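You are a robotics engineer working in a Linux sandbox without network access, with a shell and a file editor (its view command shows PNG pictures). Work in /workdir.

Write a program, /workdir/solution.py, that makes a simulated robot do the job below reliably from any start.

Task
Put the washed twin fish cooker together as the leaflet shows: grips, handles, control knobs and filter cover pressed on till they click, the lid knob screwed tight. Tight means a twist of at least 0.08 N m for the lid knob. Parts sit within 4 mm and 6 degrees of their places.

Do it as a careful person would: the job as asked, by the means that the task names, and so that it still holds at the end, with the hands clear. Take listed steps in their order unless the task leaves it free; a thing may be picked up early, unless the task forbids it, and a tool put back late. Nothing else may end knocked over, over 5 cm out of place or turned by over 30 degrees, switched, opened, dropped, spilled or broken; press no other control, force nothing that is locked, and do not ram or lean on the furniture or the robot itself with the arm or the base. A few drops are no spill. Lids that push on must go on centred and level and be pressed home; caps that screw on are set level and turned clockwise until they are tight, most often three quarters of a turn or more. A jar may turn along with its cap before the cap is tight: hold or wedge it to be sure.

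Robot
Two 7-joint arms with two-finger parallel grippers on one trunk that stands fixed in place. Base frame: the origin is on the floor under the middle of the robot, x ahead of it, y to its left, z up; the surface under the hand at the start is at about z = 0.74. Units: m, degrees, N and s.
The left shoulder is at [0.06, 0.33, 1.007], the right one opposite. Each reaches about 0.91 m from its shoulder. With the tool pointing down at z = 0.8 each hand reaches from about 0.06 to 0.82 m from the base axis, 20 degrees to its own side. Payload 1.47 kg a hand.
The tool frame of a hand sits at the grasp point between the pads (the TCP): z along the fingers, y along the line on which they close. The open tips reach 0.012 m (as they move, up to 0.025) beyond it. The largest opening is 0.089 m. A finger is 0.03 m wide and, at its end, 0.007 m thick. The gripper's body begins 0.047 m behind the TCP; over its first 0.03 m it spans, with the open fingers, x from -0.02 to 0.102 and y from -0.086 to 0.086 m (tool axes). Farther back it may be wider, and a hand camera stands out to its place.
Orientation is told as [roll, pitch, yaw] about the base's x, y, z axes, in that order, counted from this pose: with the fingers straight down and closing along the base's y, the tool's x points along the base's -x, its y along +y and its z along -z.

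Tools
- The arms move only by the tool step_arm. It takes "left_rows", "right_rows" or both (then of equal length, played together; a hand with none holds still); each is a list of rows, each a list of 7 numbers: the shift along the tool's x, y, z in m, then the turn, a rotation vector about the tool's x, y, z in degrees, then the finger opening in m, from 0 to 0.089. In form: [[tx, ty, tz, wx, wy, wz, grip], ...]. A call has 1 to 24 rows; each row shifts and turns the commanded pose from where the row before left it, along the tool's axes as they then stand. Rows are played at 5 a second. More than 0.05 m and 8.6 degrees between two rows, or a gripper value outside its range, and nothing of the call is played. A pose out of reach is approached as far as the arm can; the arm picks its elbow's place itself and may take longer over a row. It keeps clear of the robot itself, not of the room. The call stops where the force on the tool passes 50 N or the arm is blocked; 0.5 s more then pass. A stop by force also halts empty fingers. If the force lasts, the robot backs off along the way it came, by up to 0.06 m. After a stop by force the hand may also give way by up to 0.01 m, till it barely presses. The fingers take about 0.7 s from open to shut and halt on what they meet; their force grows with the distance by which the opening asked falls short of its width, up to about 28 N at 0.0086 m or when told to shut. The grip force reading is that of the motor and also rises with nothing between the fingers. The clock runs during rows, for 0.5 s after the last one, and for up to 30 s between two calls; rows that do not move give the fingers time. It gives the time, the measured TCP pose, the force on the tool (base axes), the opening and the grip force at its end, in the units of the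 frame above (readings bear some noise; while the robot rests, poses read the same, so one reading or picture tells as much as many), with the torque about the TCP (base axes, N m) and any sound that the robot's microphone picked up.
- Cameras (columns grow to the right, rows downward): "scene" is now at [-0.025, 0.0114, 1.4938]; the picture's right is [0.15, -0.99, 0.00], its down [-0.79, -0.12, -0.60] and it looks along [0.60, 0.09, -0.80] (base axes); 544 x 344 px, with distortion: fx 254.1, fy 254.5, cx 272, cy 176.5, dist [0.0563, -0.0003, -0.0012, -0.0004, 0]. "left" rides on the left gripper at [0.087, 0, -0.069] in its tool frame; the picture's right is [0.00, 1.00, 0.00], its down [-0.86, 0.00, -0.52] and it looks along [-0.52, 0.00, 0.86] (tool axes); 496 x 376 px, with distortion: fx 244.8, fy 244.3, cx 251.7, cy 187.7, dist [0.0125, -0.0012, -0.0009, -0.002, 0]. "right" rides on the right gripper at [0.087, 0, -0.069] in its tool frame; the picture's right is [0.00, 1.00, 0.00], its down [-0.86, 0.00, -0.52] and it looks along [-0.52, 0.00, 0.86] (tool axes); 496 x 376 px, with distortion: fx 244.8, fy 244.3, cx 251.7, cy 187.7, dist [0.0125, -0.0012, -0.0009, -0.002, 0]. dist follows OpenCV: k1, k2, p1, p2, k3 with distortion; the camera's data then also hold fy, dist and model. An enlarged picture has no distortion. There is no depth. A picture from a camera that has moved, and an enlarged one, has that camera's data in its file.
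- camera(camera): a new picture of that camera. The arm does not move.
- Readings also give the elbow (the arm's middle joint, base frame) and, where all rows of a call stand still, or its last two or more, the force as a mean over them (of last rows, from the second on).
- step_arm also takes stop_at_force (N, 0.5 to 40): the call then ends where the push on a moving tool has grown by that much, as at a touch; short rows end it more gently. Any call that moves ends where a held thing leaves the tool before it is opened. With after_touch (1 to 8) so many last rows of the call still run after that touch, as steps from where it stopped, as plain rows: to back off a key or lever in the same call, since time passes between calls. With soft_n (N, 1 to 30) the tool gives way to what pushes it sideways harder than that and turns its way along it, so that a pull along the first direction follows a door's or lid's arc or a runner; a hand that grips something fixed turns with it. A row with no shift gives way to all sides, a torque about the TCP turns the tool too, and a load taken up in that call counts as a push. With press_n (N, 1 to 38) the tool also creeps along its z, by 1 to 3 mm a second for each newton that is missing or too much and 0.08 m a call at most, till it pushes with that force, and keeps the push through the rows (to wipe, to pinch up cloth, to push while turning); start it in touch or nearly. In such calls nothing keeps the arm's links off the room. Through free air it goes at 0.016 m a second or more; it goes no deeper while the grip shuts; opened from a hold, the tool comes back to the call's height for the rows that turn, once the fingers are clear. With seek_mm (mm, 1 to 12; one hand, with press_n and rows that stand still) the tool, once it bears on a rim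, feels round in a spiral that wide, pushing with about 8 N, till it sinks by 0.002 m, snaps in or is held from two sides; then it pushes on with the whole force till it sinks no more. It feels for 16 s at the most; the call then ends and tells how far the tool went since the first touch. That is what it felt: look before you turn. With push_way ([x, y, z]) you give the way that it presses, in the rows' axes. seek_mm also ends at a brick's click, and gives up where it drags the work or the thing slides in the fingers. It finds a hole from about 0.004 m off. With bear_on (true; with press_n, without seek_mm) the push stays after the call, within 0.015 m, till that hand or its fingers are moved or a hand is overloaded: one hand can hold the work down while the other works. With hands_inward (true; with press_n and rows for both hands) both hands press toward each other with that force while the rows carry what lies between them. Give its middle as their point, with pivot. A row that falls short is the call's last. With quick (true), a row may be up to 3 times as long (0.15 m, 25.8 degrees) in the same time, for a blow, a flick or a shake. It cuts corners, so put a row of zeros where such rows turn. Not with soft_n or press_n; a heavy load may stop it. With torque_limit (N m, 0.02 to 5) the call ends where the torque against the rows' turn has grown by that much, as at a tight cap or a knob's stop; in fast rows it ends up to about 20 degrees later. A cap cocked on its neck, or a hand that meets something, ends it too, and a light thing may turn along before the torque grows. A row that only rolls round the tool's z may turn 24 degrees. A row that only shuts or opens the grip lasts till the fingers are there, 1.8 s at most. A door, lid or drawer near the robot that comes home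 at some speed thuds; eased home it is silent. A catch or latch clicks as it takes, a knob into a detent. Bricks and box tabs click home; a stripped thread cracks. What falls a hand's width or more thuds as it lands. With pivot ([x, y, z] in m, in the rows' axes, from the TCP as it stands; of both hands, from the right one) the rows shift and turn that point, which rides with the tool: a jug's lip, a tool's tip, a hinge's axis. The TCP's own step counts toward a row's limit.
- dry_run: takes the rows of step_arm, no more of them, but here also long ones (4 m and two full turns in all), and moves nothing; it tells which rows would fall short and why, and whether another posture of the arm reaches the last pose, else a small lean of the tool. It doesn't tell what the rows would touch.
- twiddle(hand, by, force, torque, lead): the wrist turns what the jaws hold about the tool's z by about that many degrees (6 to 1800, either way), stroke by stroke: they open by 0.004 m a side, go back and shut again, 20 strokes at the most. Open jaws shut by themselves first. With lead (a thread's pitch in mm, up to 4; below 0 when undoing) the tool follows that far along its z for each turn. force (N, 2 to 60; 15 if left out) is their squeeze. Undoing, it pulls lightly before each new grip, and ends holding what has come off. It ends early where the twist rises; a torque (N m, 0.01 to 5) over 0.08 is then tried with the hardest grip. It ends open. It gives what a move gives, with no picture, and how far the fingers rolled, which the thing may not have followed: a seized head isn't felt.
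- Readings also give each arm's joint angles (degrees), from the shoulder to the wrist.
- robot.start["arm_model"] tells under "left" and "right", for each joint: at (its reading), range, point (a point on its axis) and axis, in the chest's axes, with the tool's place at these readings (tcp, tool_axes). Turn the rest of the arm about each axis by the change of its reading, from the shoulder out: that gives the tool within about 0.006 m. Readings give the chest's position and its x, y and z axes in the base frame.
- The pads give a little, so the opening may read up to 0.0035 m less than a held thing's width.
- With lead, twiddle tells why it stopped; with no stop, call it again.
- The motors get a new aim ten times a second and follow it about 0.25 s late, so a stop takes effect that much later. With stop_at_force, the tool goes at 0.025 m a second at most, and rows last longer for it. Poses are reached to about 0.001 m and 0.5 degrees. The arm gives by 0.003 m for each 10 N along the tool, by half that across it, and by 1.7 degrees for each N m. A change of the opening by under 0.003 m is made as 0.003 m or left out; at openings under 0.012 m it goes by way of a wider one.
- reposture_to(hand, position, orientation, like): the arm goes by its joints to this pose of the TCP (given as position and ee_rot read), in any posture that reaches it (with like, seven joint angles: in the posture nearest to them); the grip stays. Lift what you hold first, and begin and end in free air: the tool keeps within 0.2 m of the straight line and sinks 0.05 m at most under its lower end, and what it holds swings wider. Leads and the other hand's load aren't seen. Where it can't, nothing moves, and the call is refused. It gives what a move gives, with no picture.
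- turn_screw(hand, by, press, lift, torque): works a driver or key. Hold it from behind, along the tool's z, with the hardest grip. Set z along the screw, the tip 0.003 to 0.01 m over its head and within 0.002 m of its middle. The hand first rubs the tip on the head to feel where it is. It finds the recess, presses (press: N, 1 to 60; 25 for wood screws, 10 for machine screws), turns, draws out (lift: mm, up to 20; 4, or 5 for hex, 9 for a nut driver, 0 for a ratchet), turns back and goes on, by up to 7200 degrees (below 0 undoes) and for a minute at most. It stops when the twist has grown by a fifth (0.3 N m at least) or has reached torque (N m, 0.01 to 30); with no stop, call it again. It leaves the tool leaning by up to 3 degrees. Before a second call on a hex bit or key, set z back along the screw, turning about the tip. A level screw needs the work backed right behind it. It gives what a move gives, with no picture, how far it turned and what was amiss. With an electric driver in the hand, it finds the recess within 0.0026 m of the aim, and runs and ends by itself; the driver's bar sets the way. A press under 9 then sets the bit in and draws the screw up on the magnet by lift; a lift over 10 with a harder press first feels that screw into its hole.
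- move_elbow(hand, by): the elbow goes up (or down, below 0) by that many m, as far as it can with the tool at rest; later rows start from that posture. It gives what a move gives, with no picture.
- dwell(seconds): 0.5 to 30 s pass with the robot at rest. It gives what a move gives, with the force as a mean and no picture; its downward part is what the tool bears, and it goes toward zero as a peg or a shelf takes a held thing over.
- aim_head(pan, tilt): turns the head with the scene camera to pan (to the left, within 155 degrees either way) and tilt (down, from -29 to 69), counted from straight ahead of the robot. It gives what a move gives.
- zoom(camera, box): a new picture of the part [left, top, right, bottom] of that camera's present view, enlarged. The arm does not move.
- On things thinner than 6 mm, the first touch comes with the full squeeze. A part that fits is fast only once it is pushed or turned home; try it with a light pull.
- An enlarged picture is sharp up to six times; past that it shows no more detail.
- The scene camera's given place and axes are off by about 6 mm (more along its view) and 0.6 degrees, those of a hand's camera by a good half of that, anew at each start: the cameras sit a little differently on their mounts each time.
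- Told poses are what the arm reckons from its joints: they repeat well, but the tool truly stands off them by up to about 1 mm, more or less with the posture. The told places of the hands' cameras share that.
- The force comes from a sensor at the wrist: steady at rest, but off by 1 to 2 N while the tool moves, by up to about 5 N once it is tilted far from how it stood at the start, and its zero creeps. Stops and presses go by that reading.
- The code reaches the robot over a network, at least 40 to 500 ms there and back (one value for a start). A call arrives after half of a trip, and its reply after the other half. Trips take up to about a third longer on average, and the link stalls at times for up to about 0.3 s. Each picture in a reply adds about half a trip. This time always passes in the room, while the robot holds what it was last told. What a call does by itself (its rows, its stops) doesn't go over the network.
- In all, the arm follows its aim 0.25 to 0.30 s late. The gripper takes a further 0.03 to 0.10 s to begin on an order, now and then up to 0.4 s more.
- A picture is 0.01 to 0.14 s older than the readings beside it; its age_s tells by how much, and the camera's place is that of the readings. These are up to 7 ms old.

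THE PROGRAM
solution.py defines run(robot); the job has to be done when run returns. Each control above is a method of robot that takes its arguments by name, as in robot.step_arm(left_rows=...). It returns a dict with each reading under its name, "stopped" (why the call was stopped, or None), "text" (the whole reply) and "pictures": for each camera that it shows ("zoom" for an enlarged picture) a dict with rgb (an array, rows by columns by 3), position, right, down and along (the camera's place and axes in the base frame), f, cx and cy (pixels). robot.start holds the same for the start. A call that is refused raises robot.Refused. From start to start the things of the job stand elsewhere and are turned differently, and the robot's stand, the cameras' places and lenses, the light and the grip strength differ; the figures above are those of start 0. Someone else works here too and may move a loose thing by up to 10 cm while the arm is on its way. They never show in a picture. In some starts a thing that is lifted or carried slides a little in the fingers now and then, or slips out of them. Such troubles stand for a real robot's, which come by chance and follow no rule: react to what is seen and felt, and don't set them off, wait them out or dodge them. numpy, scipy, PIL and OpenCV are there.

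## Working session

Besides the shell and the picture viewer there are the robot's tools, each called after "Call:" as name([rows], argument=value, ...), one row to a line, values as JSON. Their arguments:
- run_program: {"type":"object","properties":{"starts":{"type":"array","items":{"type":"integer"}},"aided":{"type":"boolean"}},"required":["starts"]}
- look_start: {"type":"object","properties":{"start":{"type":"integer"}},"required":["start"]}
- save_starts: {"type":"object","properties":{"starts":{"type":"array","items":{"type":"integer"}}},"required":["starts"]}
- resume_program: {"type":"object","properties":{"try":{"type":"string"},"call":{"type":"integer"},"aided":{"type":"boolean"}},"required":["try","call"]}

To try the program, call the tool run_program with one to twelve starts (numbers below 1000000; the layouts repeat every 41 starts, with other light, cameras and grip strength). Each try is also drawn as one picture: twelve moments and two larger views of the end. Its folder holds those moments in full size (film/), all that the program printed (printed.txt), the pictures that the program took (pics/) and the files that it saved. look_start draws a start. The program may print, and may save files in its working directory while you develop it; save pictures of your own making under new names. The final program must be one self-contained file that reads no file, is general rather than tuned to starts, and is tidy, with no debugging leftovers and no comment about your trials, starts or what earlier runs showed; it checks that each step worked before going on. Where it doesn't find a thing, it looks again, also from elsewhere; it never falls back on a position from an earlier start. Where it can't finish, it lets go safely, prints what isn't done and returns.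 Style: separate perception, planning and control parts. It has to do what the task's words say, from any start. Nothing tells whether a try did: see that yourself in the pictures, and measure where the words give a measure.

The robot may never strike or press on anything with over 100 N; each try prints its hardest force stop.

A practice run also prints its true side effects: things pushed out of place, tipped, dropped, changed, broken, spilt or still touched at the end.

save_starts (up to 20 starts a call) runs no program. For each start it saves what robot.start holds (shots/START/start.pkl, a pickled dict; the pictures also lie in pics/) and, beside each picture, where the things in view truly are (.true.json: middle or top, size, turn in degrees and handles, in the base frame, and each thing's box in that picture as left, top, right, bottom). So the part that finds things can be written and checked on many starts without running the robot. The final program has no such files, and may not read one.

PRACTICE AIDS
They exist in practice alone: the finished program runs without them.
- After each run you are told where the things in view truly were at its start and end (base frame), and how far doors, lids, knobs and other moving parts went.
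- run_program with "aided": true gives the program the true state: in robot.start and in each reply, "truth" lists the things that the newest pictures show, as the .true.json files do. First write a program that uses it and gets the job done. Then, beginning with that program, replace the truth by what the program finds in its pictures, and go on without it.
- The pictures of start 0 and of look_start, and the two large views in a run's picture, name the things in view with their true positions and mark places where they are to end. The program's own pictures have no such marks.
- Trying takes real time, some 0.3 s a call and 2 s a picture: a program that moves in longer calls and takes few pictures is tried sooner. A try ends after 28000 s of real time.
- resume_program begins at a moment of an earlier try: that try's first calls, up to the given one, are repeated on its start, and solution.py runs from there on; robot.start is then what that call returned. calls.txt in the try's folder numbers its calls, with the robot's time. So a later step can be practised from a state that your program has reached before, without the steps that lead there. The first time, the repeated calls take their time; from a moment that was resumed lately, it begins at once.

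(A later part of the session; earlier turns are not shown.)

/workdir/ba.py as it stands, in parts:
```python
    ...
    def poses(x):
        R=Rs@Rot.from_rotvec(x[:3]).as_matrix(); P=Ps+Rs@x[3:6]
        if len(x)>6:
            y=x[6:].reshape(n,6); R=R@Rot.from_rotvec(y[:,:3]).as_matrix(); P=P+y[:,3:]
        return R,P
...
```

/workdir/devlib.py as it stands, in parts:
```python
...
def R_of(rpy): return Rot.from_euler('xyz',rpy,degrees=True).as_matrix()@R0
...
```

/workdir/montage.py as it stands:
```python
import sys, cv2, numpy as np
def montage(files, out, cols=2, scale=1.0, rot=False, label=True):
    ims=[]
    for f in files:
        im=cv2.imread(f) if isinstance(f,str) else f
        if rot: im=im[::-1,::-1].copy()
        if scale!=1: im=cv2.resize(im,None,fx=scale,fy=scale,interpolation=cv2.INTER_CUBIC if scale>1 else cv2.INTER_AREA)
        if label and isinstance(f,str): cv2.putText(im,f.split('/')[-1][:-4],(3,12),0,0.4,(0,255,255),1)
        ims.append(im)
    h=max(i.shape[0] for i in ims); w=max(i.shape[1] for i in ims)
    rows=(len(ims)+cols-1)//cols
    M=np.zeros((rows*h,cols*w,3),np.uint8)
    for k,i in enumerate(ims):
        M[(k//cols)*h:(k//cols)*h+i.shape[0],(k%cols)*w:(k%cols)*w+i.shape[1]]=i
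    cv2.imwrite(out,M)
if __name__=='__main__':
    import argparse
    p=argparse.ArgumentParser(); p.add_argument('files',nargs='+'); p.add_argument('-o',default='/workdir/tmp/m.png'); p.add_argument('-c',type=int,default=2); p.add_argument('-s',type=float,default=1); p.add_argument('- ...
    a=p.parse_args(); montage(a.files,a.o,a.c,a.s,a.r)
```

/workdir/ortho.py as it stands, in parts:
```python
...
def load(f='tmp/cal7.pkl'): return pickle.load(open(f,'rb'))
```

```bash
mkdir -p /workdir/src; cd /workdir; sed -i 's/^OFF=0.0/OFF=0.5/' ba.py; cat > src/a_geometry.py <<'EOF'
"""Assembles the twin fish cooker in the order of its leaflet.

Parts of this file: geometry, models of the things, perception, planning, control, the job.
Lengths are in m and angles in degrees, except in the models, which are written in mm.
"""
import itertools
from dataclasses import dataclass, field

import cv2
import numpy as np
from scipy.ndimage import map_coordinates
from scipy.optimize import least_squares
from scipy.spatial.transform import Rotation

# ======================================================================================
# Geometry: poses are 4 x 4 matrices
# ======================================================================================

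MM = 0.001
UP = np.array([0.0, 0.0, 1.0])


def pose(position=(0, 0, 0), rotation=np.eye(3)):
    result = np.eye(4)
    result[:3, :3], result[:3, 3] = rotation, position
    return result


def turn(axis, degrees):
    """The rotation matrix about an axis."""
    return Rotation.from_rotvec(unit(np.asarray(axis, float)) * np.radians(degrees)).as_matrix()


def flat(x, y, z, yaw=0.0):
    """An upright pose."""
    return pose((x, y, z), turn(UP, yaw))


def inverse(p):
    return pose(-p[:3, :3].T @ p[:3, 3], p[:3, :3].T)


def apply(p, points):
    return np.asarray(points) @ p[:3, :3].T + p[:3, 3]


def shifted(p, shift):
    """The pose moved along the base's axes."""
    return pose(p[:3, 3] + shift, p[:3, :3])


def raised(p, height):
    return shifted(p, UP * height)


def nudged(p, step):
    """The pose shifted by step[:3] and turned about its origin by the rotation vector step[3:]."""
    return pose(p[:3, 3] + step[:3], Rotation.from_rotvec(step[3:]).as_matrix() @ p[:3, :3])


def difference(a, b):
    """The step that nudges b into a."""
    return np.r_[a[:3, 3] - b[:3, 3], Rotation.from_matrix(a[:3, :3] @ b[:3, :3].T).as_rotvec()]


def unit(v):
    return v / np.maximum(np.linalg.norm(v, axis=-1, keepdims=True), 1e-12)


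def heading(v):
    return np.degrees(np.arctan2(v[1], v[0]))


def yaw_of(p):
    return heading(p[:3, 0])


def tilt_of(p):
    return np.degrees(np.arccos(np.clip(p[2, 2], -1, 1)))


def wrapped(degrees, period=360):
    return (degrees + period / 2) % period - period / 2


def levelled(p):
    """The pose stood upright by the shortest turn."""
    axis = np.cross(p[:3, 2], UP)
    return pose(p[:3, 3], turn(axis, tilt_of(p)) @ p[:3, :3])


def gap(a, b):
    """The distance and the angle between two poses."""
    step = difference(a, b)
    return np.linalg.norm(step[:3]), np.degrees(np.linalg.norm(step[3:]))

EOF
cat > src/b_shape.py <<'EOF'

# ======================================================================================
# Models: what each thing looks like, the room it takes, where it is held and where it goes
# ======================================================================================


def rectangle(x0, x1, y0, y1, corner=0.0):
    """A counter-clockwise outline, with rounded corners if asked."""
    if not corner:
        return np.array([(x1, y1), (x0, y1), (x0, y0), (x1, y0)], float)
    centres = rectangle(x0 + corner, x1 - corner, y0 + corner, y1 - corner)
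    angles = np.radians(90 * np.arange(4)[:, None] + np.linspace(0, 90, 4))
    return (centres[:, None] + corner * np.stack([np.cos(angles), np.sin(angles)], -1)).reshape(-1, 2)


def centred(width, depth, corner=0.0, x=0.0, y=0.0):
    return rectangle(x - width / 2, x + width / 2, y - depth / 2, y + depth / 2, corner)


def circle(radius, x=0.0, y=0.0, count=24):
    angles = np.linspace(0, 2 * np.pi, count, endpoint=False)
    return np.c_[x + radius * np.cos(angles), y + radius * np.sin(angles)]


class Shape:
    """Points along a thing's edges, and boxes that fill it. Given in mm, kept in m.

    A point lies on the axis of its edge's rounding and knows the two faces that meet there.
    Its shade is +1 where the thing is darker than what shows beyond the edge, -1 where it is
    lighter and 0 where that depends on the light.
    """

    def __init__(self, spacing):
        self.spacing = spacing
        self.rows = np.zeros((0, 15))
        self.boxes = np.zeros((0, 2, 3))

    def line(self, start, end, face_a, face_b, radius=0.0, shade=0, crease=False):
        start, end = np.asarray(start, float), np.asarray(end, float)
        count = max(1, int(np.linalg.norm(end - start) / self.spacing + 0.537))
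        points = start + (np.arange(count)[:, None] + 0.5) / count * (end - start)
        rest = np.r_[unit(end - start), face_a, face_b, radius * MM, shade, crease]
        self.rows = np.vstack([self.rows, np.c_[points * MM, np.tile(rest, (count, 1))]])

    def prism(self, outline, z0, z1, radius=0.0, shade=0, crease=False, foot=True):
        """The edges of an upright prism; a clockwise outline gives those of a hole."""
        along = unit(np.roll(outline, -1, 0) - outline)
        out = np.c_[along[:, 1], -along[:, 0], np.zeros(len(outline))]
        before = np.roll(out, 1, 0)
        inset = outline - radius * ((out + before) / (1 + (out * before).sum(1, keepdims=True)))[:, :2]
        for a, b, face, previous in zip(inset, np.roll(inset, -1, 0), out, before):
            self.line([*a, z1 - radius], [*b, z1 - radius], face, UP, radius, shade, crease)
            if foot:
                self.line([*a, z0 + radius], [*b, z0 + radius], face, -UP, radius, shade)
            if np.cross(previous, face)[2] > 0 and z1 - z0 > 2 * radius + self.spacing:
                self.line([*a, z0 + radius], [*a, z1 - radius], previous, face, radius, shade)

    def block(self, x0, x1, y0, y1, z0, z1, radius=0.0, **style):
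        self.prism(rectangle(x0, x1, y0, y1, radius * 1.01), z0, z1, radius, **style)
        self.solid(x0, x1, y0, y1, z0, z1)

    def post(self, x, y, diameter, z0, z1, radius=0.0, **style):
        self.prism(circle(diameter / 2, x, y, 24 if diameter > 12 else 12), z0, z1, radius, **style)
        for a, b in ((0.46, 0.19), (0.35, 0.35), (0.19, 0.46)):
            self.solid(x - a * diameter, x + a * diameter, y - b * diameter, y + b * diameter, z0, z1)

    def paint(self, outline, z, shade):
        """The border of a mark on a level face."""
        for a, b in zip(outline, np.roll(outline, -1, 0)):
            out = unit(np.array([b[1] - a[1], a[0] - b[0], 0.0]))
            self.line([*a, z], [*b, z], unit(UP + 0.05 * out), UP, 0.0, shade, True)

    def tube(self, points, diameter, bend, shade=0):
        """The straight runs of a tube whose runs follow the axes."""
        for a, b in itertools.pairwise(np.array(points, float)):
            along = unit(b - a)
            u = np.roll(np.abs(along), 1)
            v = np.cross(along, u)
            for face_a, face_b in ((u, v), (v, -u), (-u, -v), (-v, u)):
                self.line(a + bend * along, b - bend * along, face_a, face_b, diameter / 2, shade)
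            self.solid(*np.c_[np.minimum(a, b) - 0.35 * diameter, np.maximum(a, b) + 0.35 * diameter].ravel())

    def solid(self, x0, x1, y0, y1, z0, z1):
        self.boxes = np.vstack([self.boxes, np.array([[[x0, y0, z0], [x1, y1, z1]]]) * MM])

    def walls(self, outer, inner, z0, z1):
        """Fills the room between two rectangles."""
        (x0, y0), (x1, y1) = outer.min(0), outer.max(0)
        (u0, v0), (u1, v1) = inner.min(0), inner.max(0)
        for box in ((x0, u0, v0, v1), (u1, x1, v0, v1), (u0, u1, y0, v0), (u0, u1, v1, y1)):
            self.solid(*box, z0, z1)

EOF
cat > src/d_vision.py <<'EOF'

# ======================================================================================
# Perception
# ======================================================================================


class View:
    """A picture as a pinhole camera, with the things that may hide others in it."""

    def __init__(self, picture, camera_pose):
        rgb = np.ascontiguousarray(picture["rgb"])
        self.f = picture["f"]
        self.centre = np.array([picture["cx"], picture["cy"]]) - 0.5
        if "dist" in picture:
            pinhole = np.array([[self.f, 0, self.centre[0]], [0, self.f, self.centre[1]], [0, 0, 1]])
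            lens = pinhole.copy()
            lens[1, 1] = picture.get("fy", self.f)
            maps = cv2.initUndistortRectifyMap(lens, np.array(picture["dist"], float), None, pinhole,
                                               rgb.shape[1::-1], cv2.CV_32FC1)
            rgb = cv2.remap(rgb, *maps, cv2.INTER_CUBIC, borderMode=cv2.BORDER_REPLICATE)
        self.rgb = rgb
        self.size = np.array(rgb.shape[1::-1])
        self.smooth = cv2.GaussianBlur(np.sqrt(rgb.astype(np.float32) + 8) * 16, (0, 0), 0.8)
        self.pose = camera_pose
        self.blockers = []

    @property
    def eye(self):
        return self.pose[:3, 3]

    def project(self, points):
        """Pixels and depths of points."""
        local = (np.asarray(points) - self.eye) @ self.pose[:3, :3]
        depth = np.maximum(local[..., 2:], 1e-3)
        return self.centre + self.f * local[..., :2] / depth, depth[..., 0]

    def rays(self, pixels):
        local = (np.asarray(pixels, float) - self.centre) / self.f
        return np.concatenate([local, np.ones_like(local[..., :1])], -1) @ self.pose[:3, :3].T

    def on_level(self, pixels, z):
        rays = self.rays(pixels)
        return self.eye + rays * (z - self.eye[2]) / rays[..., 2:]

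    def inside(self, pixels, margin=3):
        return ((pixels >= margin) & (pixels <= self.size - 1 - margin)).all(-1)

    def sample(self, image, pixels):
        pixels = pixels.astype(np.float32)
        return cv2.remap(image, pixels[..., 0], pixels[..., 1], cv2.INTER_LINEAR, borderMode=cv2.BORDER_REPLICATE)

    def blocked(self, points):
        result = np.zeros(len(points), bool)
        for boxes, place in self.blockers:
            back = inverse(place)
            result |= hidden(apply(back, points), apply(back, self.eye), boxes)
        return result


def hidden(points, eye, boxes, shrink=0.0):
    """Which points lie behind one of the boxes."""
    if not len(boxes) or not len(points):
        return np.zeros(len(points), bool)
    inset = np.minimum(shrink, 0.4 * (boxes[:, 1] - boxes[:, 0]))
    slope = 1 / ((eye - points) + 1e-12)[:, None]
    a = (boxes[:, 0] + inset - points[:, None]) * slope
    b = (boxes[:, 1] - inset - points[:, None]) * slope
    enter, leave = np.minimum(a, b).max(2), np.maximum(a, b).min(2)
    return ((enter < leave) & (leave > 0) & (enter < 1)).any(1)


@dataclass
class Edges:
    """The edge points of a shape that one view should show."""
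    rows: np.ndarray
    points: np.ndarray
    pixels: np.ndarray
    normals: np.ndarray
    depths: np.ndarray
    shades: np.ndarray


def edge_points(rows, eye):
    """Where the edges show from an eye, and the outward direction across each."""
    across = unit(np.cross(rows[:, 3:6], eye - rows[:, :3]))
    to_eye = unit(eye - rows[:, :3])
    both = ((rows[:, 6:9] * to_eye).sum(1) > 0) & ((rows[:, 9:12] * to_eye).sum(1) > 0)
    outward = rows[:, 6:9] + np.where(both, -1, 1)[:, None] * rows[:, 9:12]
    across *= np.sign((across * outward).sum(1))[:, None]
    bulge = np.where(both[:, None], unit(rows[:, 6:9] + rows[:, 9:12]), across)
    return rows[:, :3] + rows[:, 12:13] * bulge, across


def visible_edges(shape, place, view):
    rows = shape.rows
    eye = apply(inverse(place), view.eye)
    to_eye = unit(eye - rows[:, :3])
    a, b = (rows[:, 6:9] * to_eye).sum(1), (rows[:, 9:12] * to_eye).sum(1)
    shown = ((a > 0) != (b > 0)) | ((rows[:, 14] > 0) & (np.minimum(a, b) > 0.15))
    index = np.flatnonzero(shown & (np.abs((rows[:, 3:6] * to_eye).sum(1)) < 0.97))
    local, across = edge_points(rows[index], eye)
    points = apply(place, local)
    pixels, depths = view.project(points)
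    keep = view.inside(pixels) & (depths > 0.02)
    keep[keep] = ~hidden(local[keep] + 0.4 * MM * across[keep], eye, shape.boxes, 0.3 * MM)
    keep[keep] = ~view.blocked(points[keep])
    index, points, pixels, across = index[keep], points[keep], pixels[keep], across[keep]
    along = unit(view.project(points + 1e-4 * rows[index, 3:6] @ place[:3, :3].T)[0] - pixels)
    outward = view.project(points + 1e-4 * across @ place[:3, :3].T)[0] - pixels
    normals = along[:, ::-1] * (1, -1)
    normals *= np.sign((normals * outward).sum(1))[:, None]
    plain_crease = (np.minimum(a, b)[index] > 0) & ((rows[index, 6:9] * rows[index, 9:12]).sum(1) < 0.9)
    return Edges(index, points, pixels, normals, depths[keep], np.where(plain_crease, 0, rows[index, 13]))


def find_edges(view, edges, reach):
    """For each point, how many pixels along its normal the picture's edge lies, and its strength."""
    reaches = np.clip(reach * view.f / edges.depths, 1.6, 40)
    half = int(np.ceil(reaches.max())) + 2
    steps = np.arange(-half, half + 1.0)
    line = edges.pixels[:, None] + steps[:, None] * edges.normals[:, None]
    along = edges.normals[:, None, ::-1] * (1, -1)
    profile = sum(view.sample(view.smooth, line + k * along) for k in (-1.5, 0, 1.5)) / 3
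    slope = (profile[:, 2:] - profile[:, :-2]) / 2
    steps = steps[1:-1]
    strength = np.sqrt((slope ** 2).mean(2))
    strength *= np.where(slope.mean(2) * edges.shades[:, None] < -0.3 * strength, 0.2, 1.0)
    left, middle, right = strength[:, :-2], strength[:, 1:-1], strength[:, 2:]
    near = steps[1:-1] / reaches[:, None]
    merit = np.sqrt(middle) * np.exp(-0.7 * near ** 2) * ((middle >= left) & (middle > right) & (np.abs(near) <= 1))
    best = (np.arange(len(merit)), merit.argmax(1))
    bend = np.minimum(left[best] - 2 * middle[best] + right[best], -1e-6)
    offsets = steps[1:-1][best[1]] + np.clip((left[best] - right[best]) / (2 * bend), -0.5, 0.5)
    return offsets, np.where(merit[best] > 0, middle[best], 0.0)


def pixel_gradient(view, edges):
    """How far each point moves along its normal in the picture for a shift in the room."""
    slant = -((edges.pixels - view.centre) * edges.normals).sum(1, keepdims=True)
    return np.c_[view.f * edges.normals, slant] / edges.depths[:, None] @ view.pose[:3, :3].T

EOF
cat > devshapes.py <<'EOF'
import sys; sys.path.insert(0,'/workdir')
for _f in ('a_geometry','b_shape','d_vision'): exec(open(f'/workdir/src/{_f}.py').read())
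class D(dict):
    __getattr__=dict.__getitem__
def housing(p):
    s=Shape(4)
    outer,inner=centred(p.W,p.D,12),centred(p.wi,p.di,8)
    s.prism(outer,8,p.H,1.5,foot=False); s.prism(inner[::-1],8,p.H,1.5,foot=False); s.walls(outer,inner,8,p.H)
    s.block(-p.bw/2,p.bw/2,-p.bd/2,p.bd/2,0,p.bh,2,shade=1)
    s.block(-p.kw/2,p.kw/2,99,p.ky,p.kz0,p.kz,2,shade=1)
    for k in(-1,1):
        s.post(k*p.hx,p.hy,p.hd,p.kz,p.hz,foot=False)
        s.block(*sorted((k*119,k*p.tx)),-p.ty,p.ty,p.tz-4,p.tz,0.7)
        for j in(-1,1): s.post(k*p.px,j*p.py,p.pd,p.tz,p.pz,1,foot=False,crease=True)
    o,i=rectangle(p.cx0,p.cx1,p.cy0,p.cy1,3),rectangle(p.cx0+3,p.cx1-3,p.cy0+3,p.cy1-3,1)
    s.prism(o,p.cz0,p.cz,1.2,shade=1); s.solid(p.cx0,p.cx1,p.cy0,p.cy1,p.cz0,p.cz)
    return s
def pot(p):
    s=Shape(4)
    s.prism(centred(p.W,p.D),p.H-2,p.H); s.prism(centred(p.wi,p.di,5)[::-1],0,p.H,0.5,foot=False,crease=True)
    s.walls(centred(p.W,p.D),centred(p.wi,p.di),p.H-2,p.H); s.walls(centred(p.wo,p.do),centred(p.wi,p.di),0,p.H)
    s.prism(centred(p.wo,p.do,7),0,p.H-2,1.5,shade=1); s.solid(-p.wi/2,p.wi/2,-p.di/2,p.di/2,0,3)
    return s
def heater(p):
    s=Shape(3)
    s.block(-p.W/2,p.W/2,p.y0,p.y1,p.z0,p.H,1.5,shade=1)
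    for k in(-1,1):
        s.post(k*p.sx,p.sy,p.sd,p.H,p.sz,0.8,foot=False,crease=True)
        for a in range(-30,211,30):
            s.paint(rectangle(p.r0,p.r1,-p.tw/2,p.tw/2)@turn(UP,a)[:2,:2].T+(k*p.sx,p.sy),p.H,-1)
        s.tube([(k*p.ux,p.y0+8,p.uz),(k*p.ux,p.uy,p.uz),(k*p.ux,p.uy,p.ez),(k*p.ux,p.ey1,p.ez),(k*p.ex,p.ey1,p.ez),(k*p.ex,p.ey0,p.ez),(k*p.ix,p.ey0,p.ez),(k*p.ix,p.iy,p.ez),(0,p.iy,p.ez)],p.td,10,1)
    s.paint(circle(p.lr,0,p.sy,12),p.lz,-1)
    return s
def lid(p):
    s=Shape(3)
    W,Dp=p.W/2,p.D/2
    o=np.array([(W,Dp),(p.nx,Dp),(p.nx,p.ny),(-p.nx,p.ny),(-p.nx,Dp),(-W,Dp),(-W,-Dp),(-p.f1,-Dp),(-p.f1,p.fy),(-p.f0,p.fy),(-p.f0,-Dp),(p.f0,-Dp),(p.f0,p.fy),(p.f1,p.fy),(p.f1,-Dp),(W,-Dp)])
    s.prism(o,p.z0,p.z1,0.5); s.solid(-W,W,p.fy,p.ny,p.z0,p.z1)
    for k in(-1,1):
        o=np.array([(p.ox,p.oy),(p.g,p.oy),(p.g,p.iy),(p.ix,p.iy),(p.ix,-p.iy),(p.g,-p.iy),(p.g,-p.oy),(p.ox,-p.oy)])*k+(0,p.cy)
        s.prism(o,p.z1,p.fz,0.3,shade=1)
        s.solid(*sorted((k*p.ix,k*p.ox)),p.cy-p.oy,p.cy+p.oy,p.z1,p.fz)
        for j in(-1,1): s.solid(*sorted((k*p.g,k*p.ox)),*sorted((p.cy+j*p.iy,p.cy+j*p.oy)),p.z1,p.fz)
    for i in range(6): s.paint(centred(p.sw,p.sl,0,(i-2.5)*p.sp,p.cy),p.z1,1)
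    s.post(0,p.ty,p.td,p.z1,p.tz,0.8,foot=False,crease=True)
    return s
def guard(p):
    s=Shape(4)
    s.prism(centred(p.W,p.D),0,p.H,0.5)
    for i in range(16): s.prism(centred(p.sw,p.sl,0,(i-7.5)*p.sp,0)[::-1],0,p.bz,0,foot=False)
    s.block(-p.ft/2,p.ft/2,-p.fl/2,p.fl/2,p.H,p.fz,0.5,foot=False)
    return s
def basket(p):
    s=Shape(3)
    s.prism(centred(p.W,p.D,4),p.H-3,p.H,0.5); s.prism(centred(p.W-2*p.t,p.D-2*p.t,1)[::-1],p.H-3,p.H,0.5)
    s.block(-p.tw/2,p.tw/2,p.y0,p.y1,p.tz-p.tt,p.tz,0.3)
    s.block(-p.tw/2,p.tw/2,p.y1-3,p.y1,p.H,p.tz-p.tt,0.3,foot=False)
    s.block(-p.pw/2,p.pw/2,p.py-p.pl/2,p.py+p.pl/2,p.tz,p.pz,1,foot=False,crease=True)
    return s
def cup(p):
    s=Shape(2)
    s.prism(centred(p.W,p.D,4),0,p.H,1.2); s.prism(centred(p.W-2*p.t,p.D-2*p.t,1.5)[::-1],0,p.H,1,foot=False); s.solid(-p.W/2+1,p.W/2-1,-p.D/2+1,p.D/2-1,0,p.H-3)
    return s
def grip(p):
    s=Shape(2)
    s.block(-p.W/2,p.W/2,-p.D/2,p.D/2,0,p.h,0.3,shade=1); s.block(-p.W2/2,p.W2/2,-p.D2/2,p.D2/2,p.h,p.H,3,shade=1,foot=False)
    return s
def knob(p):
    s=Shape(2)
    s.post(0,0,p.d,0,p.H,1.5); s.paint(rectangle(-p.w/2,p.w/2,-p.r1,-p.r0),p.H,1)
    return s
def handle(p):
    s=Shape(2)
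    s.block(-p.W/2,p.W/2,p.y1,p.y2,0,p.H,1.2,shade=1); s.block(-p.w/2,p.w/2,p.y0,p.y1,p.z0,p.z1,3)
    return s
def filt(p):
    s=Shape(2); s.block(-p.W/2,p.W/2,-p.D/2,p.D/2,0,p.H,0.8); return s
def cover(p):
    s=Shape(2); s.block(-p.W/2,p.W/2,-p.D/2,p.D/2,0,p.H,1,shade=1)
    for i in range(7): s.paint(centred(p.sw,p.sl,0,(i-3)*p.sp,0),p.H,-1)
    return s
def lidknob(p):
    s=Shape(2); s.post(0,0,p.d,p.h,p.H,2,shade=1); s.post(0,0,p.ds,0,p.h,0.5,shade=1); return s
def T(x,y,z,yaw,dx=0,dy=0): return flat(x,y,z,yaw)@pose((dx*MM,dy*MM,0))
# name: builder, params, fixed, pose in start 0
M={
'housing':(housing,D(W=238,D=198,wi=230,di=190,H=125,bw=244,bd=204,bh=8,kw=120,ky=156,kz0=30,kz=96,hx=42,hy=133,hd=8,hz=112,tx=150,ty=37,tz=96,px=138,py=25,pd=8,pz=108,cx0=121,cx1=163,cy0=47,cy1=99,cz0=55,cz=80),T(.631,.26,.74,-82,-6.5,-27)),
'pot':(pot,D(W=246,D=206,H=100,wi=218,di=178,wo=224,do=184),T(.592,.857,.748,-174)),
'heater':(heater,D(W=128,y0=64,y1=111,z0=82,H=128,sx=38,sy=87.5,sd=6,sz=138,r0=17,r1=22,tw=2,ux=20,uz=106,uy=32,ez=8,ey1=3,ex=83.5,ey0=-108,ix=29,iy=-36,td=7,lr=4,lz=129),T(.524,.561,.748,-92)),
'lid':(lid,D(W=246,D=206,nx=33,ny=67,f0=36,f1=70,fy=-69,z0=6,z1=9,ox=33,oy=25,ix=30,iy=22,g=12,cy=25,fz=29,sw=3.5,sl=32,sp=8.3,ty=-42,td=6,tz=21),T(.536,-.055,.748,0)),
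'guard':(guard,D(W=200,D=140,H=4,sw=5,sl=128,sp=11.8,bz=3,ft=3,fl=60,fz=60),T(.53,-.365,.748,173)),
'basket':(basket,D(W=91,D=131,H=56,t=3,tw=24,y0=-101,y1=-63,tz=84,tt=3,pw=8,pl=15,py=-87,pz=94),T(.358,.142,.74,98,0,18)),
'cup':(cup,D(W=33,D=43,H=40,t=2.5),T(.344,.645,.748,-45)),
'grip':(grip,D(W=24,D=84,h=12,W2=24,D2=84,H=24),T(.332,.593,.748,-92)),
'knob':(knob,D(d=30,H=17,w=2,r0=4,r1=14),T(.327,.796,.748,178)),
'handle':(handle,D(W=24,y1=32,y2=60,H=18,w=22,y0=-60,z0=0.5,z1=17),T(.713,-.013,.748,0)),
'filt':(filt,D(W=57,D=41,H=9),T(.74,-.13,.748,0)),
'cover':(cover,D(W=74,D=58,H=12,sw=4,sl=38,sp=9),T(.74,-.278,.748,0)),
'lidknob':(lidknob,D(d=36,h=14,H=28,ds=18),T(.689,-.346,.748,171)),
}
def make_view(c):
    return View(c,pose(c['P'],c['R']))
def overlay(view,items,scale=1,gamma=0.7,reach=None):
    im=((view.rgb[...,::-1]/255.)**gamma*255).astype('u1')
    if scale!=1: im=cv2.resize(im,None,fx=scale,fy=scale,interpolation=cv2.INTER_CUBIC)
    for shape,place in items:
        e=visible_edges(shape,place,view)
        if not len(e.pixels): continue
        ok=np.ones(len(e.pixels),bool)
        if reach:
            o,s=find_edges(view,e,reach); ok=s>1.5
        for p,k in zip(e.pixels,ok):
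            q=(p+0.5)*scale-0.5; cv2.circle(im,(int(q[0]*8),int(q[1]*8)),6,(0,255,0) if k else (0,0,255),-1,cv2.LINE_AA,3)
    return im
EOF
python3 ba.py runs/007_start0/shots.pkl tmp/cal7.pkl | grep -v '^{'; python3 - <<'EOF'
from devshapes import *
from montage import montage
import pickle
S=pickle.load(open('tmp/cal7.pkl','rb'))
items=[(b(p),T0) for b,p,T0 in M.values()]
ims=[overlay(make_view(S[i]),items,0.85) for i in (1,9,17,18,31,26,56,57,62,63,72,75,76,83,43,46)]
montage(ims,'tmp/m.png',4)
EOF
```

```text
1151 rot deg [-0.019  0.048  0.045] t mm [-1.22 -2.28  2.57] med 0.5927697429083102
perview: rot deg [0.004 0.057 0.045] t mm [-1.36 -2.81  3.93] med 0.29730431919590483 view sd [0.017 0.024 0.058] [0.21 0.17 0.36]
214 rot deg [0.354 0.077 0.352] t mm [ 1.12 -0.88  1.78] med 0.3000682621773977
perview: rot deg [0.069 0.166 0.356] t mm [ 0.55 -2.73  3.17] med 0.17815952224559675 view sd [0.011 0.015 0.028] [0.19 0.28 0.47]
```

View /workdir/tmp/m.png

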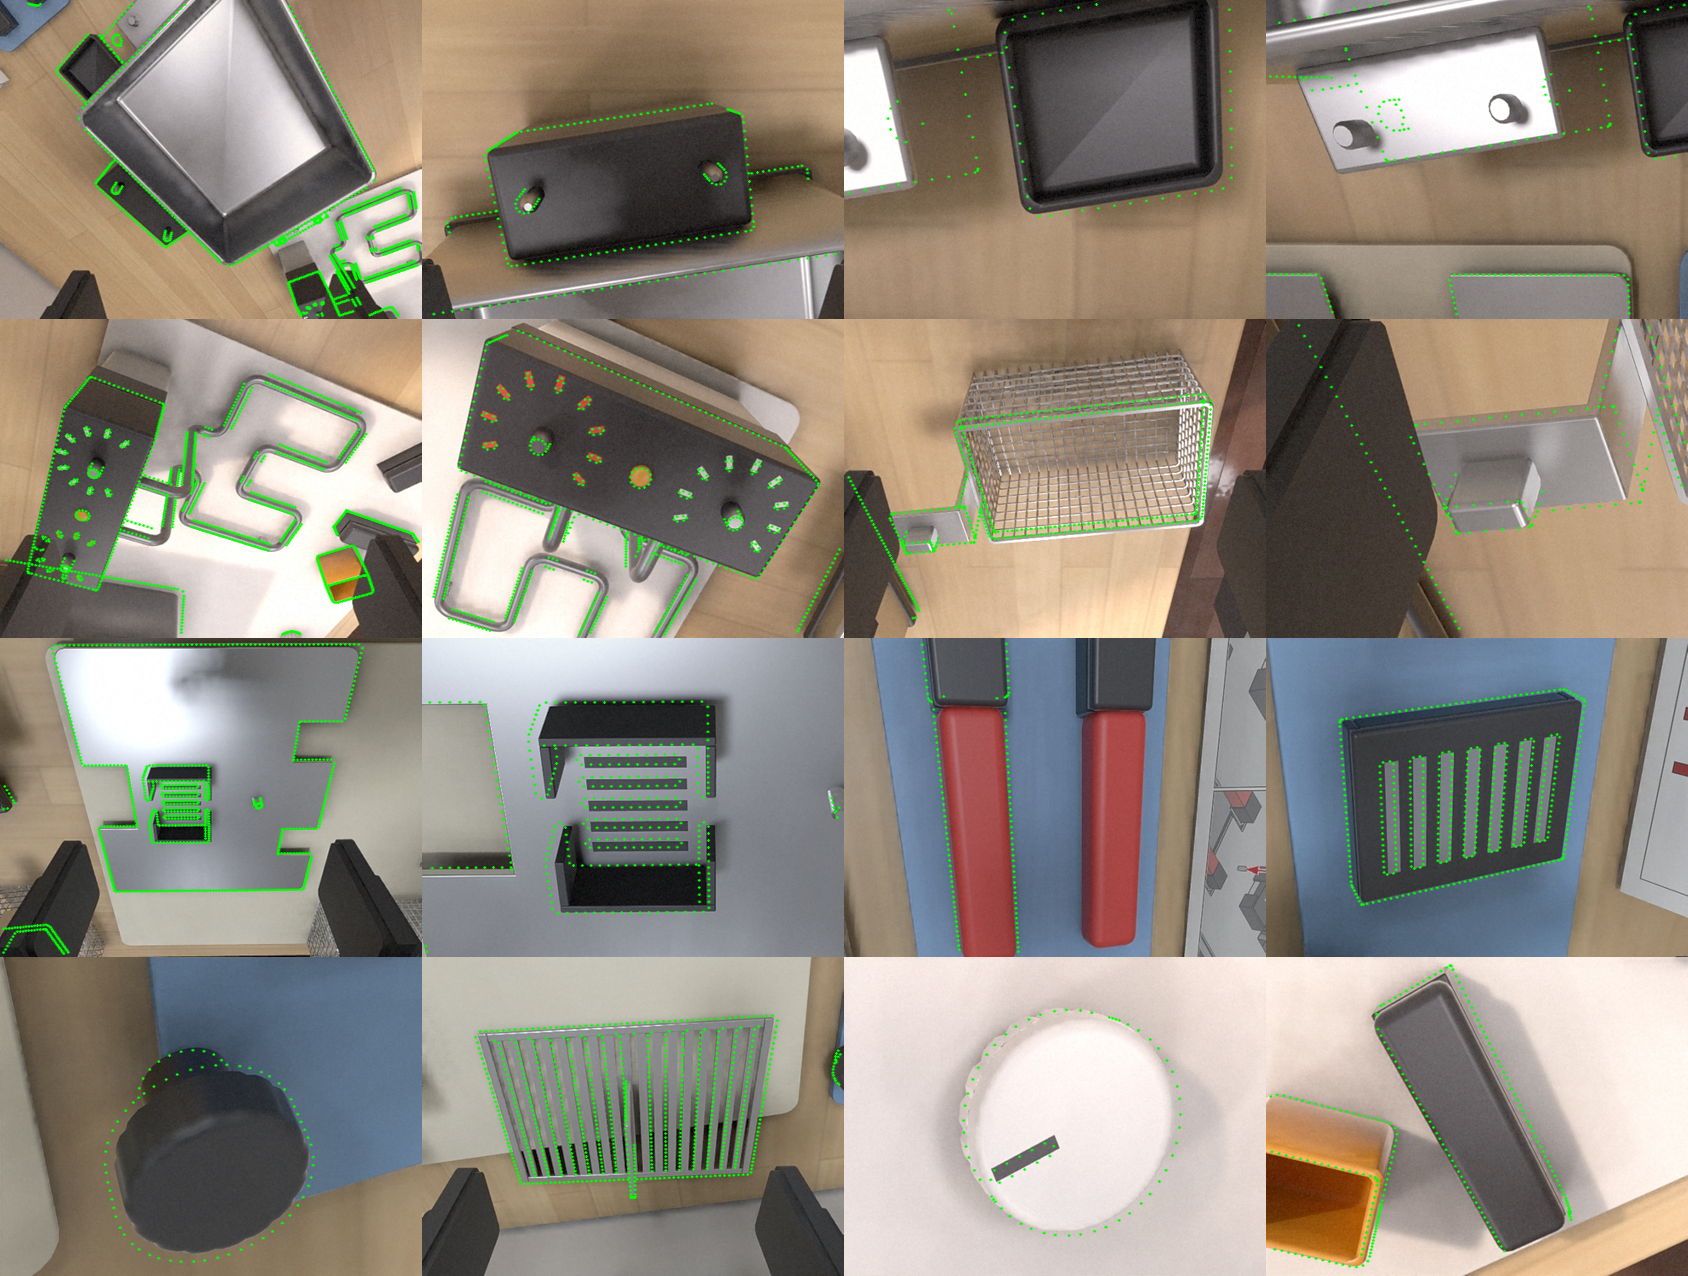

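```bash
cd /workdir; python3 - <<'EOF'
s=open('devshapes.py').read()
s=s.replace("-p.ty,p.ty,p.tz-4,p.tz,0.7)","p.tc-p.ty,p.tc+p.ty,p.tz-4,p.tz,0.7)").replace("s.post(k*p.px,j*p.py,","s.post(k*p.px,p.pc+j*p.py,").replace("tx=150,ty=37,","tx=150,ty=38,tc=-10,pc=-10,").replace("px=138,py=25","px=138,py=26")
s=s.replace("cx0=121,cx1=163,cy0=47,cy1=99","cx0=119,cx1=162,cy0=47,cy1=99").replace("D(d=36,h=14,H=28,ds=18)","D(d=34,h=14,H=28,ds=18)").replace("g=12,cy=25","g=12,cy=23").replace("ez=8,","ez=12,").replace("uz=106","uz=108").replace("D(W=91,D=131,H=56","D(W=91,D=131,H=58")
open('devshapes.py','w').write(s)
EOF
cat > dimfit.py <<'EOF'
from devshapes import *
import pickle, scipy.sparse as sp
from devlib import R_of
def finger_boxes(w):
    return np.array([[[-0.017,min(k*(w/2-0.001),k*(w/2+0.016)),-0.08],[0.017,max(k*(w/2-0.001),k*(w/2+0.016)),0.014]] for k in(-1,1)]+[[[-0.03,-0.09,-0.2],[0.03,0.09,-0.035]]])
def dimfit(S,M,iters=(3,3,2,2,1.5,1,1,0.7,0.7),fixed={},he=None,free_tilt=()):
    names=list(M); P={n:D(M[n][1]) for n in names}; TT={n:M[n][2].copy() for n in names}
    col={}; N=0
    for n in names: col[n]=N; N+=6+len(P[n])
    cams=sorted(set(c['cam']+c.get('run','') for c in S)); ccol={h:N+6*i for i,h in enumerate(cams)}; N+=6*len(cams)
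    grp=[];g=-1
    for c in S:
        if c['box'] is None: g+=1
        grp.append(g)
    g0=N; N+=6*(g+1); x=np.zeros(N)
    if he is not None:
        for h in cams: x[ccol[h]:ccol[h]+6]=he[h]
    V=[View(c,None) for c in S]
    def given(c):
        R=np.array([c['right'],c['down'],c['along']]).T; u,_,v=np.linalg.svd(R); return pose(c['position'],u@v)
    G=[given(c) for c in S]
    prior=np.zeros(N)
    for n in names:
        prior[col[n]:col[n]+6]=[1/2e-3,1/2e-3,1/3e-4,1/1e-3,1/1e-3,1/0.02]
        if n in free_tilt: prior[col[n]+2:col[n]+5]=[1/3e-3,1/0.02,1/0.02]
        prior[col[n]+6:col[n]+6+len(P[n])]=[1e3 if k in fixed.get(n,()) else 1/3. for k in P[n]]
    for h in cams: prior[ccol[h]:ccol[h]+6]=[1/3e-3]*3+[1/0.005]*3
    prior[g0:]=np.tile([1/5e-4]*3+[1/1.5e-3]*3,g+1)
    for reach in iters:
        H=np.diag(prior**2); b=-prior**2*x; stats={}
        shapes={};dsh={}
        for n in names:
            P[n]=D({k:M[n][1][k]+x[col[n]+6+i] for i,k in enumerate(M[n][1])})
            TT[n]=nudged(M[n][2],x[col[n]:col[n]+6]); shapes[n]=M[n][0](P[n]); dsh[n]=[]
            for k in P[n]:
                q=D(P[n]); q[k]+=1e-5; r=M[n][0](q).rows
                dsh[n].append((r[:,:3]-shapes[n].rows[:,:3])/1e-5 if r.shape==shapes[n].rows.shape else np.zeros_like(shapes[n].rows[:,:3]))
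                dsh[n][-1]=(dsh[n][-1],(r[:,12]-shapes[n].rows[:,12])/1e-5 if r.shape==shapes[n].rows.shape else np.zeros(len(shapes[n].rows)))
        for i,(c,v) in enumerate(zip(S,V)):
            cc=ccol[c['cam']+c.get('run','')]; gc=g0+6*grp[i]; h=c['cam']
            v.pose=nudged(G[i]@nudged(np.eye(4),x[cc:cc+6]),x[gc:gc+6])
            fb=(finger_boxes(c['st'][h+'_gripper_width']),pose(c['st'][h+'_position'],R_of(c['st'][h+'_ee_rot'])))
            for n in names:
                if np.linalg.norm(TT[n][:3,3]-v.eye)>0.5 or n not in c.get('only',names): continue
                v.blockers=[fb]+[(shapes[m].boxes,TT[m]) for m in names if m!=n and np.linalg.norm(TT[m][:3,3]-TT[n][:3,3])<0.35 and m in c.get('only',names)]
                e=visible_edges(shapes[n],TT[n],v)
                if len(e.rows)<5: continue
                o,s=find_edges(v,e,reach*MM); gr=pixel_gradient(v,e)
                sc=np.clip(reach*MM*v.f/e.depths,1.6,40)
                w=np.clip((s-1)/4,0,1)*(1-np.minimum((o/sc)**2,1))**2
                sig=np.hypot(0.5,0.3e-3*v.f/e.depths)*3
                w=w/sig**2*np.where(v.f/e.depths<900,0.3,1)
                gl=gr@TT[n][:3,:3]; pixmm=v.f/e.depths
                Jd=np.array([(gl*d[e.rows]).sum(1)+dr[e.rows]*pixmm for d,dr in dsh[n]]).T
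                Jo=np.c_[gr,np.cross(e.points-TT[n][:3,3],gr)]
                Jv=-np.c_[gr,np.cross(e.points-v.eye,gr)]
                Jc=np.c_[Jv[:,:3]@G[i][:3,:3],Jv[:,3:]@G[i][:3,:3]]
                J=np.c_[Jo,Jd,Jc,Jv]; idx=np.r_[col[n]+np.arange(6+len(P[n])),cc+np.arange(6),gc+np.arange(6)]
                H[np.ix_(idx,idx)]+=J.T@(J*w[:,None]); b[idx]+=J.T@(w*o)
                stats.setdefault(n,[]).append((o/pixmm)[s>2]*1e3)
        x+=np.linalg.solve(H,b)
    sd=np.sqrt(np.diag(np.linalg.inv(H)))
    for n in names:
        d=x[col[n]:col[n]+6]
        print(n,'pose',(d[:3]*1e3).round(1),np.degrees(d[3:]).round(2),'mad %.2f'%np.median(abs(np.concatenate(stats.get(n,[[0]])))))
        print('    ',','.join(f"{k}={M[n][1][k]+x[col[n]+6+i]:.1f}"+('?' if sd[col[n]+6+i]>0.8 else '') for i,k in enumerate(M[n][1])))
    for h in cams: print(h,(x[ccol[h]:ccol[h]+3]*1e3).round(2),np.degrees(x[ccol[h]+3:ccol[h]+6]).round(3))
    y=x[g0:].reshape(-1,6); print('view sd',(y[:,:3].std(0)*1e3).round(2),np.degrees(y[:,3:].std(0)).round(3))
    for v in V: v.blockers=[]
    return V,shapes,TT,P
if __name__=='__main__':
    S=pickle.load(open('runs/007_start0/shots.pkl','rb'))
    he={'left':np.r_[-1.3e-3,-2.5e-3,3e-3,0,0.001,0.001],'right':np.r_[0.8e-3,-2e-3,2.5e-3,np.radians([0.15,0.15,0.35])]}
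    V,shapes,TT,P=dimfit(S,M,he=he)
    pickle.dump(([v.pose for v in V],TT,{n:dict(p) for n,p in P.items()}),open('tmp/fit7.pkl','wb'))
    from montage import montage
    items=[(shapes[n],TT[n]) for n in M]
    montage([overlay(V[i],items,0.85) for i in (7,9,17,18,31,26,56,57,35,63,72,49,76,83,43,50)],'tmp/m.png',4)
EOF
time python3 dimfit.py
```

```text
housing pose [ 0.7 -0.3 -0.2] [-0.02  0.01  0.21] mad 0.29
     W=236.9,D=198.6,wi=231.4,di=187.2,H=125.2,bw=243.1,bd=204.1,bh=8.0?,kw=118.4,ky=154.8,kz0=30.1?,kz=94.6,hx=41.0,hy=132.2,hd=5.4,hz=112.5?,tx=149.6,ty=38.2,tc=-11.0,pc=-10.3,tz=91.7,px=137.6,py=26.3,pd=8.5,pz=108.8,cx0=119.5,cx1=162.5,cy0=43.8,cy1=95.6,cz0=61.2,cz=79.5
pot pose [ 0.2  0.9 -0.1] [0.02 0.   0.22] mad 0.12
     W=245.4,D=205.5,H=100.0,wi=216.8,di=176.8,wo=226.2?,do=179.7
heater pose [-0.1  0.9  0. ] [ 0.02 -0.02 -0.18] mad 0.17
     W=129.1,y0=64.4?,y1=111.8?,z0=82.5,H=128.2,sx=38.0,sy=88.0?,sd=6.1,sz=138.1,r0=16.9,r1=22.2,tw=2.5,ux=22.0,uz=110.2,uy=32.1?,ez=10.2,ey1=0.4?,ex=82.0,ey0=-106.0?,ix=28.0,iy=-37.3?,td=7.4,lr=4.0,lz=129.6
lid pose [0.3 0.6 0. ] [ 0.02 -0.01 -0.08] mad 0.14
     W=245.0,D=205.1,nx=33.5,ny=65.6,f0=35.7,f1=70.3,fy=-69.6,z0=6.6,z1=10.6,ox=32.9,oy=24.9,ix=30.0,iy=22.0,g=12.2,cy=22.1,fz=28.9,sw=3.9,sl=31.8,sp=8.4,ty=-42.1,td=3.7,tz=21.9
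guard pose [ 0.1  0.3 -0. ] [ 0.01 -0.01 -0.05] mad 0.45
     W=200.4,D=139.2,H=2.6,sw=6.6,sl=131.8,sp=11.8,bz=4.2,ft=3.5,fl=58.7,fz=59.1
basket pose [-0.8  0.4 -0. ] [-0.02  0.01 -0.3 ] mad 0.28
     W=90.1,D=130.5,H=58.5,t=1.9,tw=23.0,y0=-102.0,y1=-63.9,tz=82.8,tt=4.2,pw=7.5,pl=13.6,py=-87.7,pz=93.5
cup pose [0.2 0.6 0.2] [0.   0.03 0.23] mad 0.18
     W=32.7,D=42.6,H=39.9,t=2.8
grip pose [ 0.4  1.4 -0. ] [ 0.    0.   -0.21] mad 0.21
     W=23.0,D=83.4,h=15.9?,W2=22.8,D2=83.2,H=23.4
knob pose [ 0.2  0.7 -0.2] [ 0.  -0.   0.8] mad 0.31
     d=29.3,H=16.8,w=2.2,r0=2.6,r1=12.6
handle pose [ 0.5  0.1 -0.1] [ 0.   -0.   -0.03] mad 0.16
     W=23.6,y1=30.6?,y2=60.3?,H=17.4,w=21.5,y0=-58.6?,z0=1.1,z1=16.1
filt pose [0.5 0.4 0.3] [-0.    0.   -0.13] mad 0.16
     W=56.6,D=40.5,H=8.8
cover pose [ 0.2  0.5 -0.1] [ 0.01  0.   -0.09] mad 0.11
     W=73.6,D=57.4,H=12.2,sw=4.2,sl=38.2,sp=8.7
lidknob pose [0.2 0.7 0. ] [-0.    0.   -0.03] mad 0.18
     d=33.4,h=15.2,H=28.3,ds=17.4
left [-1.19 -2.32  3.82] [0.05  0.033 0.136]
right [ 0.67 -2.26 -0.28] [0.202 0.19  0.368]
view sd [0.15 0.18 0.19] [0.023 0.03  0.028]
real	0m16.937s
user	0m21.914s
sys	0m0.310s
```

View /workdir/tmp/m.png

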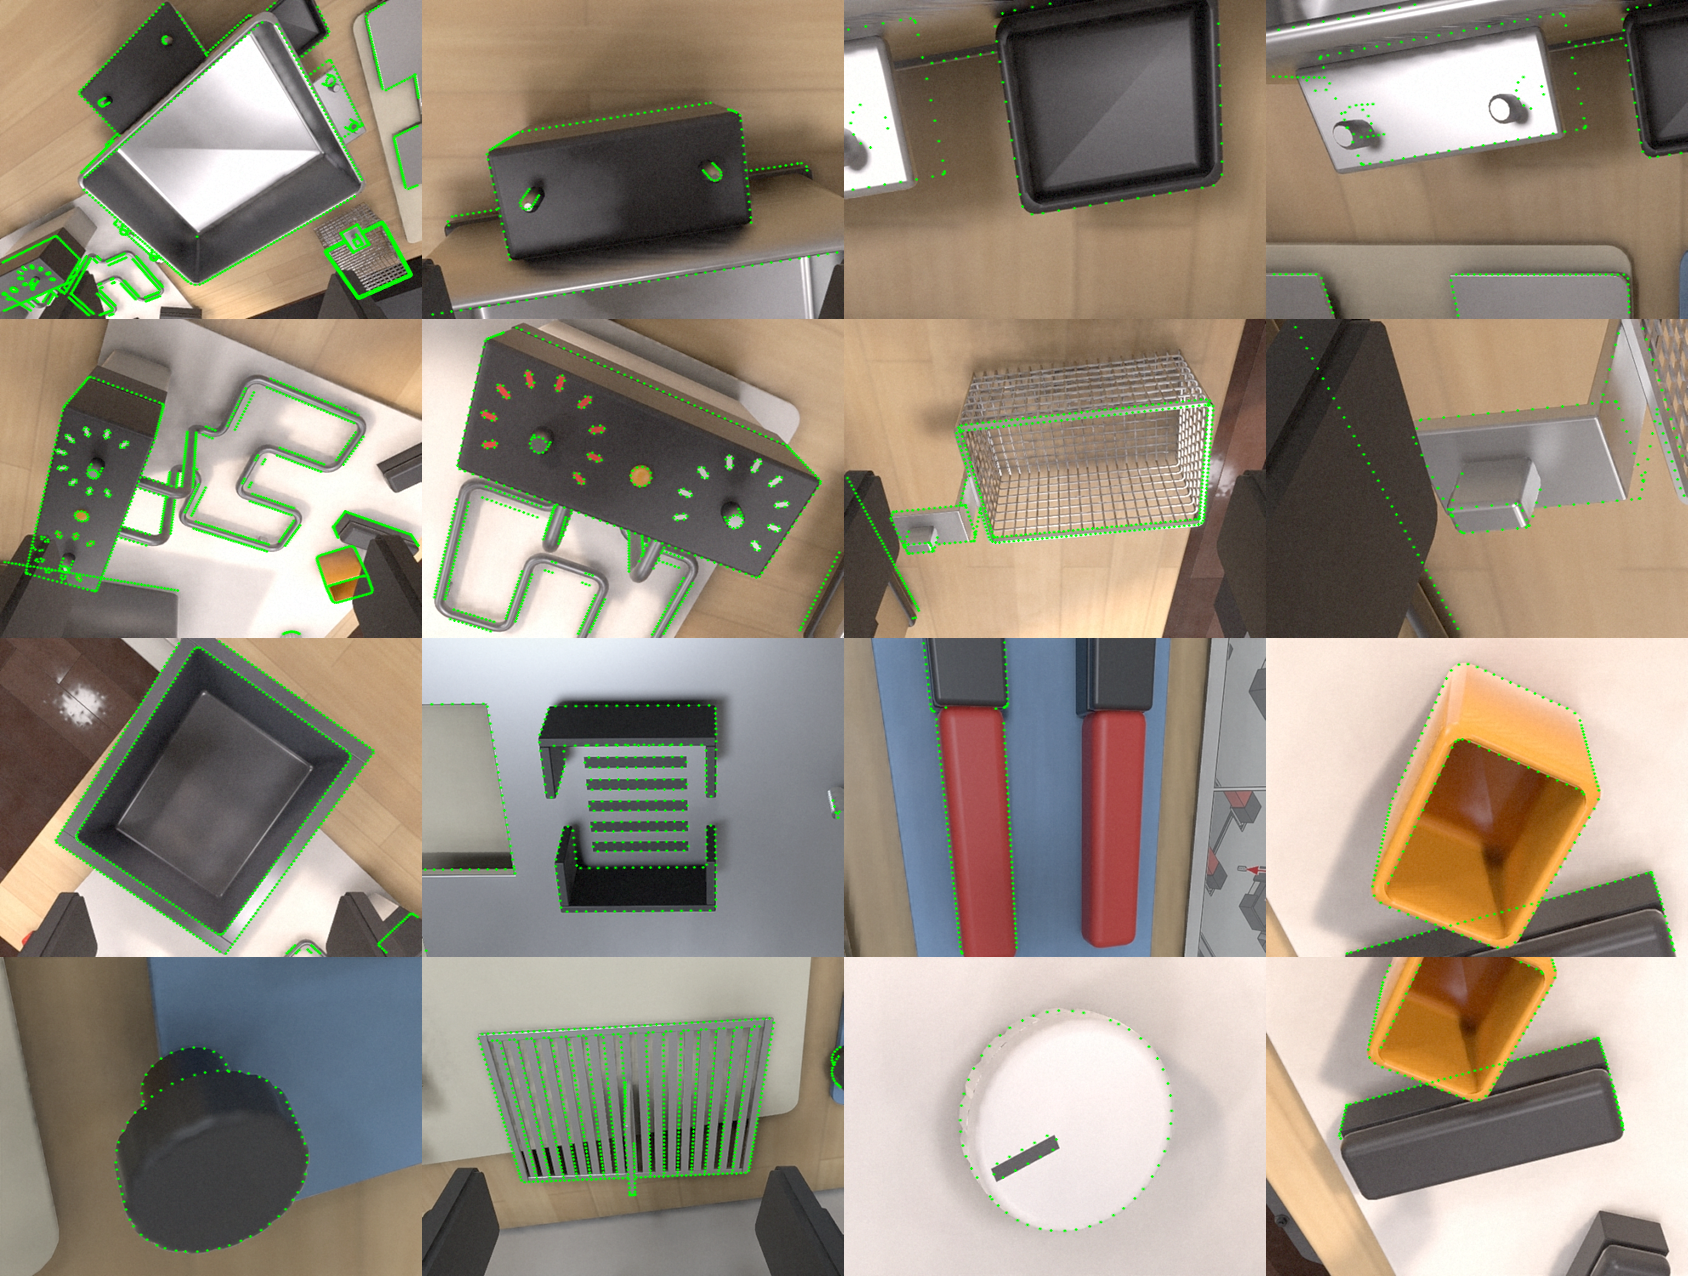

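```bash
cd /workdir
python3 - <<'EOF'
from devshapes import *
import pickle
from montage import montage
ims=[]
for s in (0,4,12,16,1,7):
    st=pickle.load(open(f'shots/{s}/start.pkl','rb')); c=st['scene']
    v=View(c,pose(c['position'],np.array([c['right'],c['down'],c['along']]).T))
    y,x=np.meshgrid(np.arange(1.2,-0.7,-0.0025),np.arange(1.15,0.1,-0.0025))
    px,_=v.project(np.stack([x,y,0.74+0*x],-1))
    im=v.sample(v.rgb[...,::-1].copy(),px); im[~v.inside(px,0)]=0
    for Y in np.arange(-0.6,1.2,0.1):
        u=int(round((1.2-Y)/0.0025)); im[::4,u]=(0,255,0); cv2.putText(im,'%.1f'%Y,(u-10,415),0,0.35,(0,255,255),1)
    for X in np.arange(0.2,1.11,0.1):
        u=int(round((1.15-X)/0.0025)); im[u,::4]=(0,255,0); cv2.putText(im,'%.1f'%X,(0,u+3),0,0.35,(0,255,255),1)
    ims.append(im)
montage(ims,'tmp/m.png',2)
am=st['arm_model']
for h in am:
    m=am[h]; P=np.array(m['point']);A=unit(np.array(m['axis'])); q=np.array(m['at'])
    T=np.eye(4)
    for i in range(7):
        pts=apply(T,P[i]); ax=T[:3,:3]@A[i]; print(h,i+1,pts.round(4),ax.round(3))
        R=turn(ax,-q[i]); T=pose(pts-R@pts,R)@T
    print(apply(T,m['tcp']).round(4),(T[:3,:3]@np.array(m['tool_axes']).T).round(3).tolist())
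EOF
```

```text
Traceback (most recent call last):
  File "<stdin>", line 6, in <module>
KeyError: 'scene'
```

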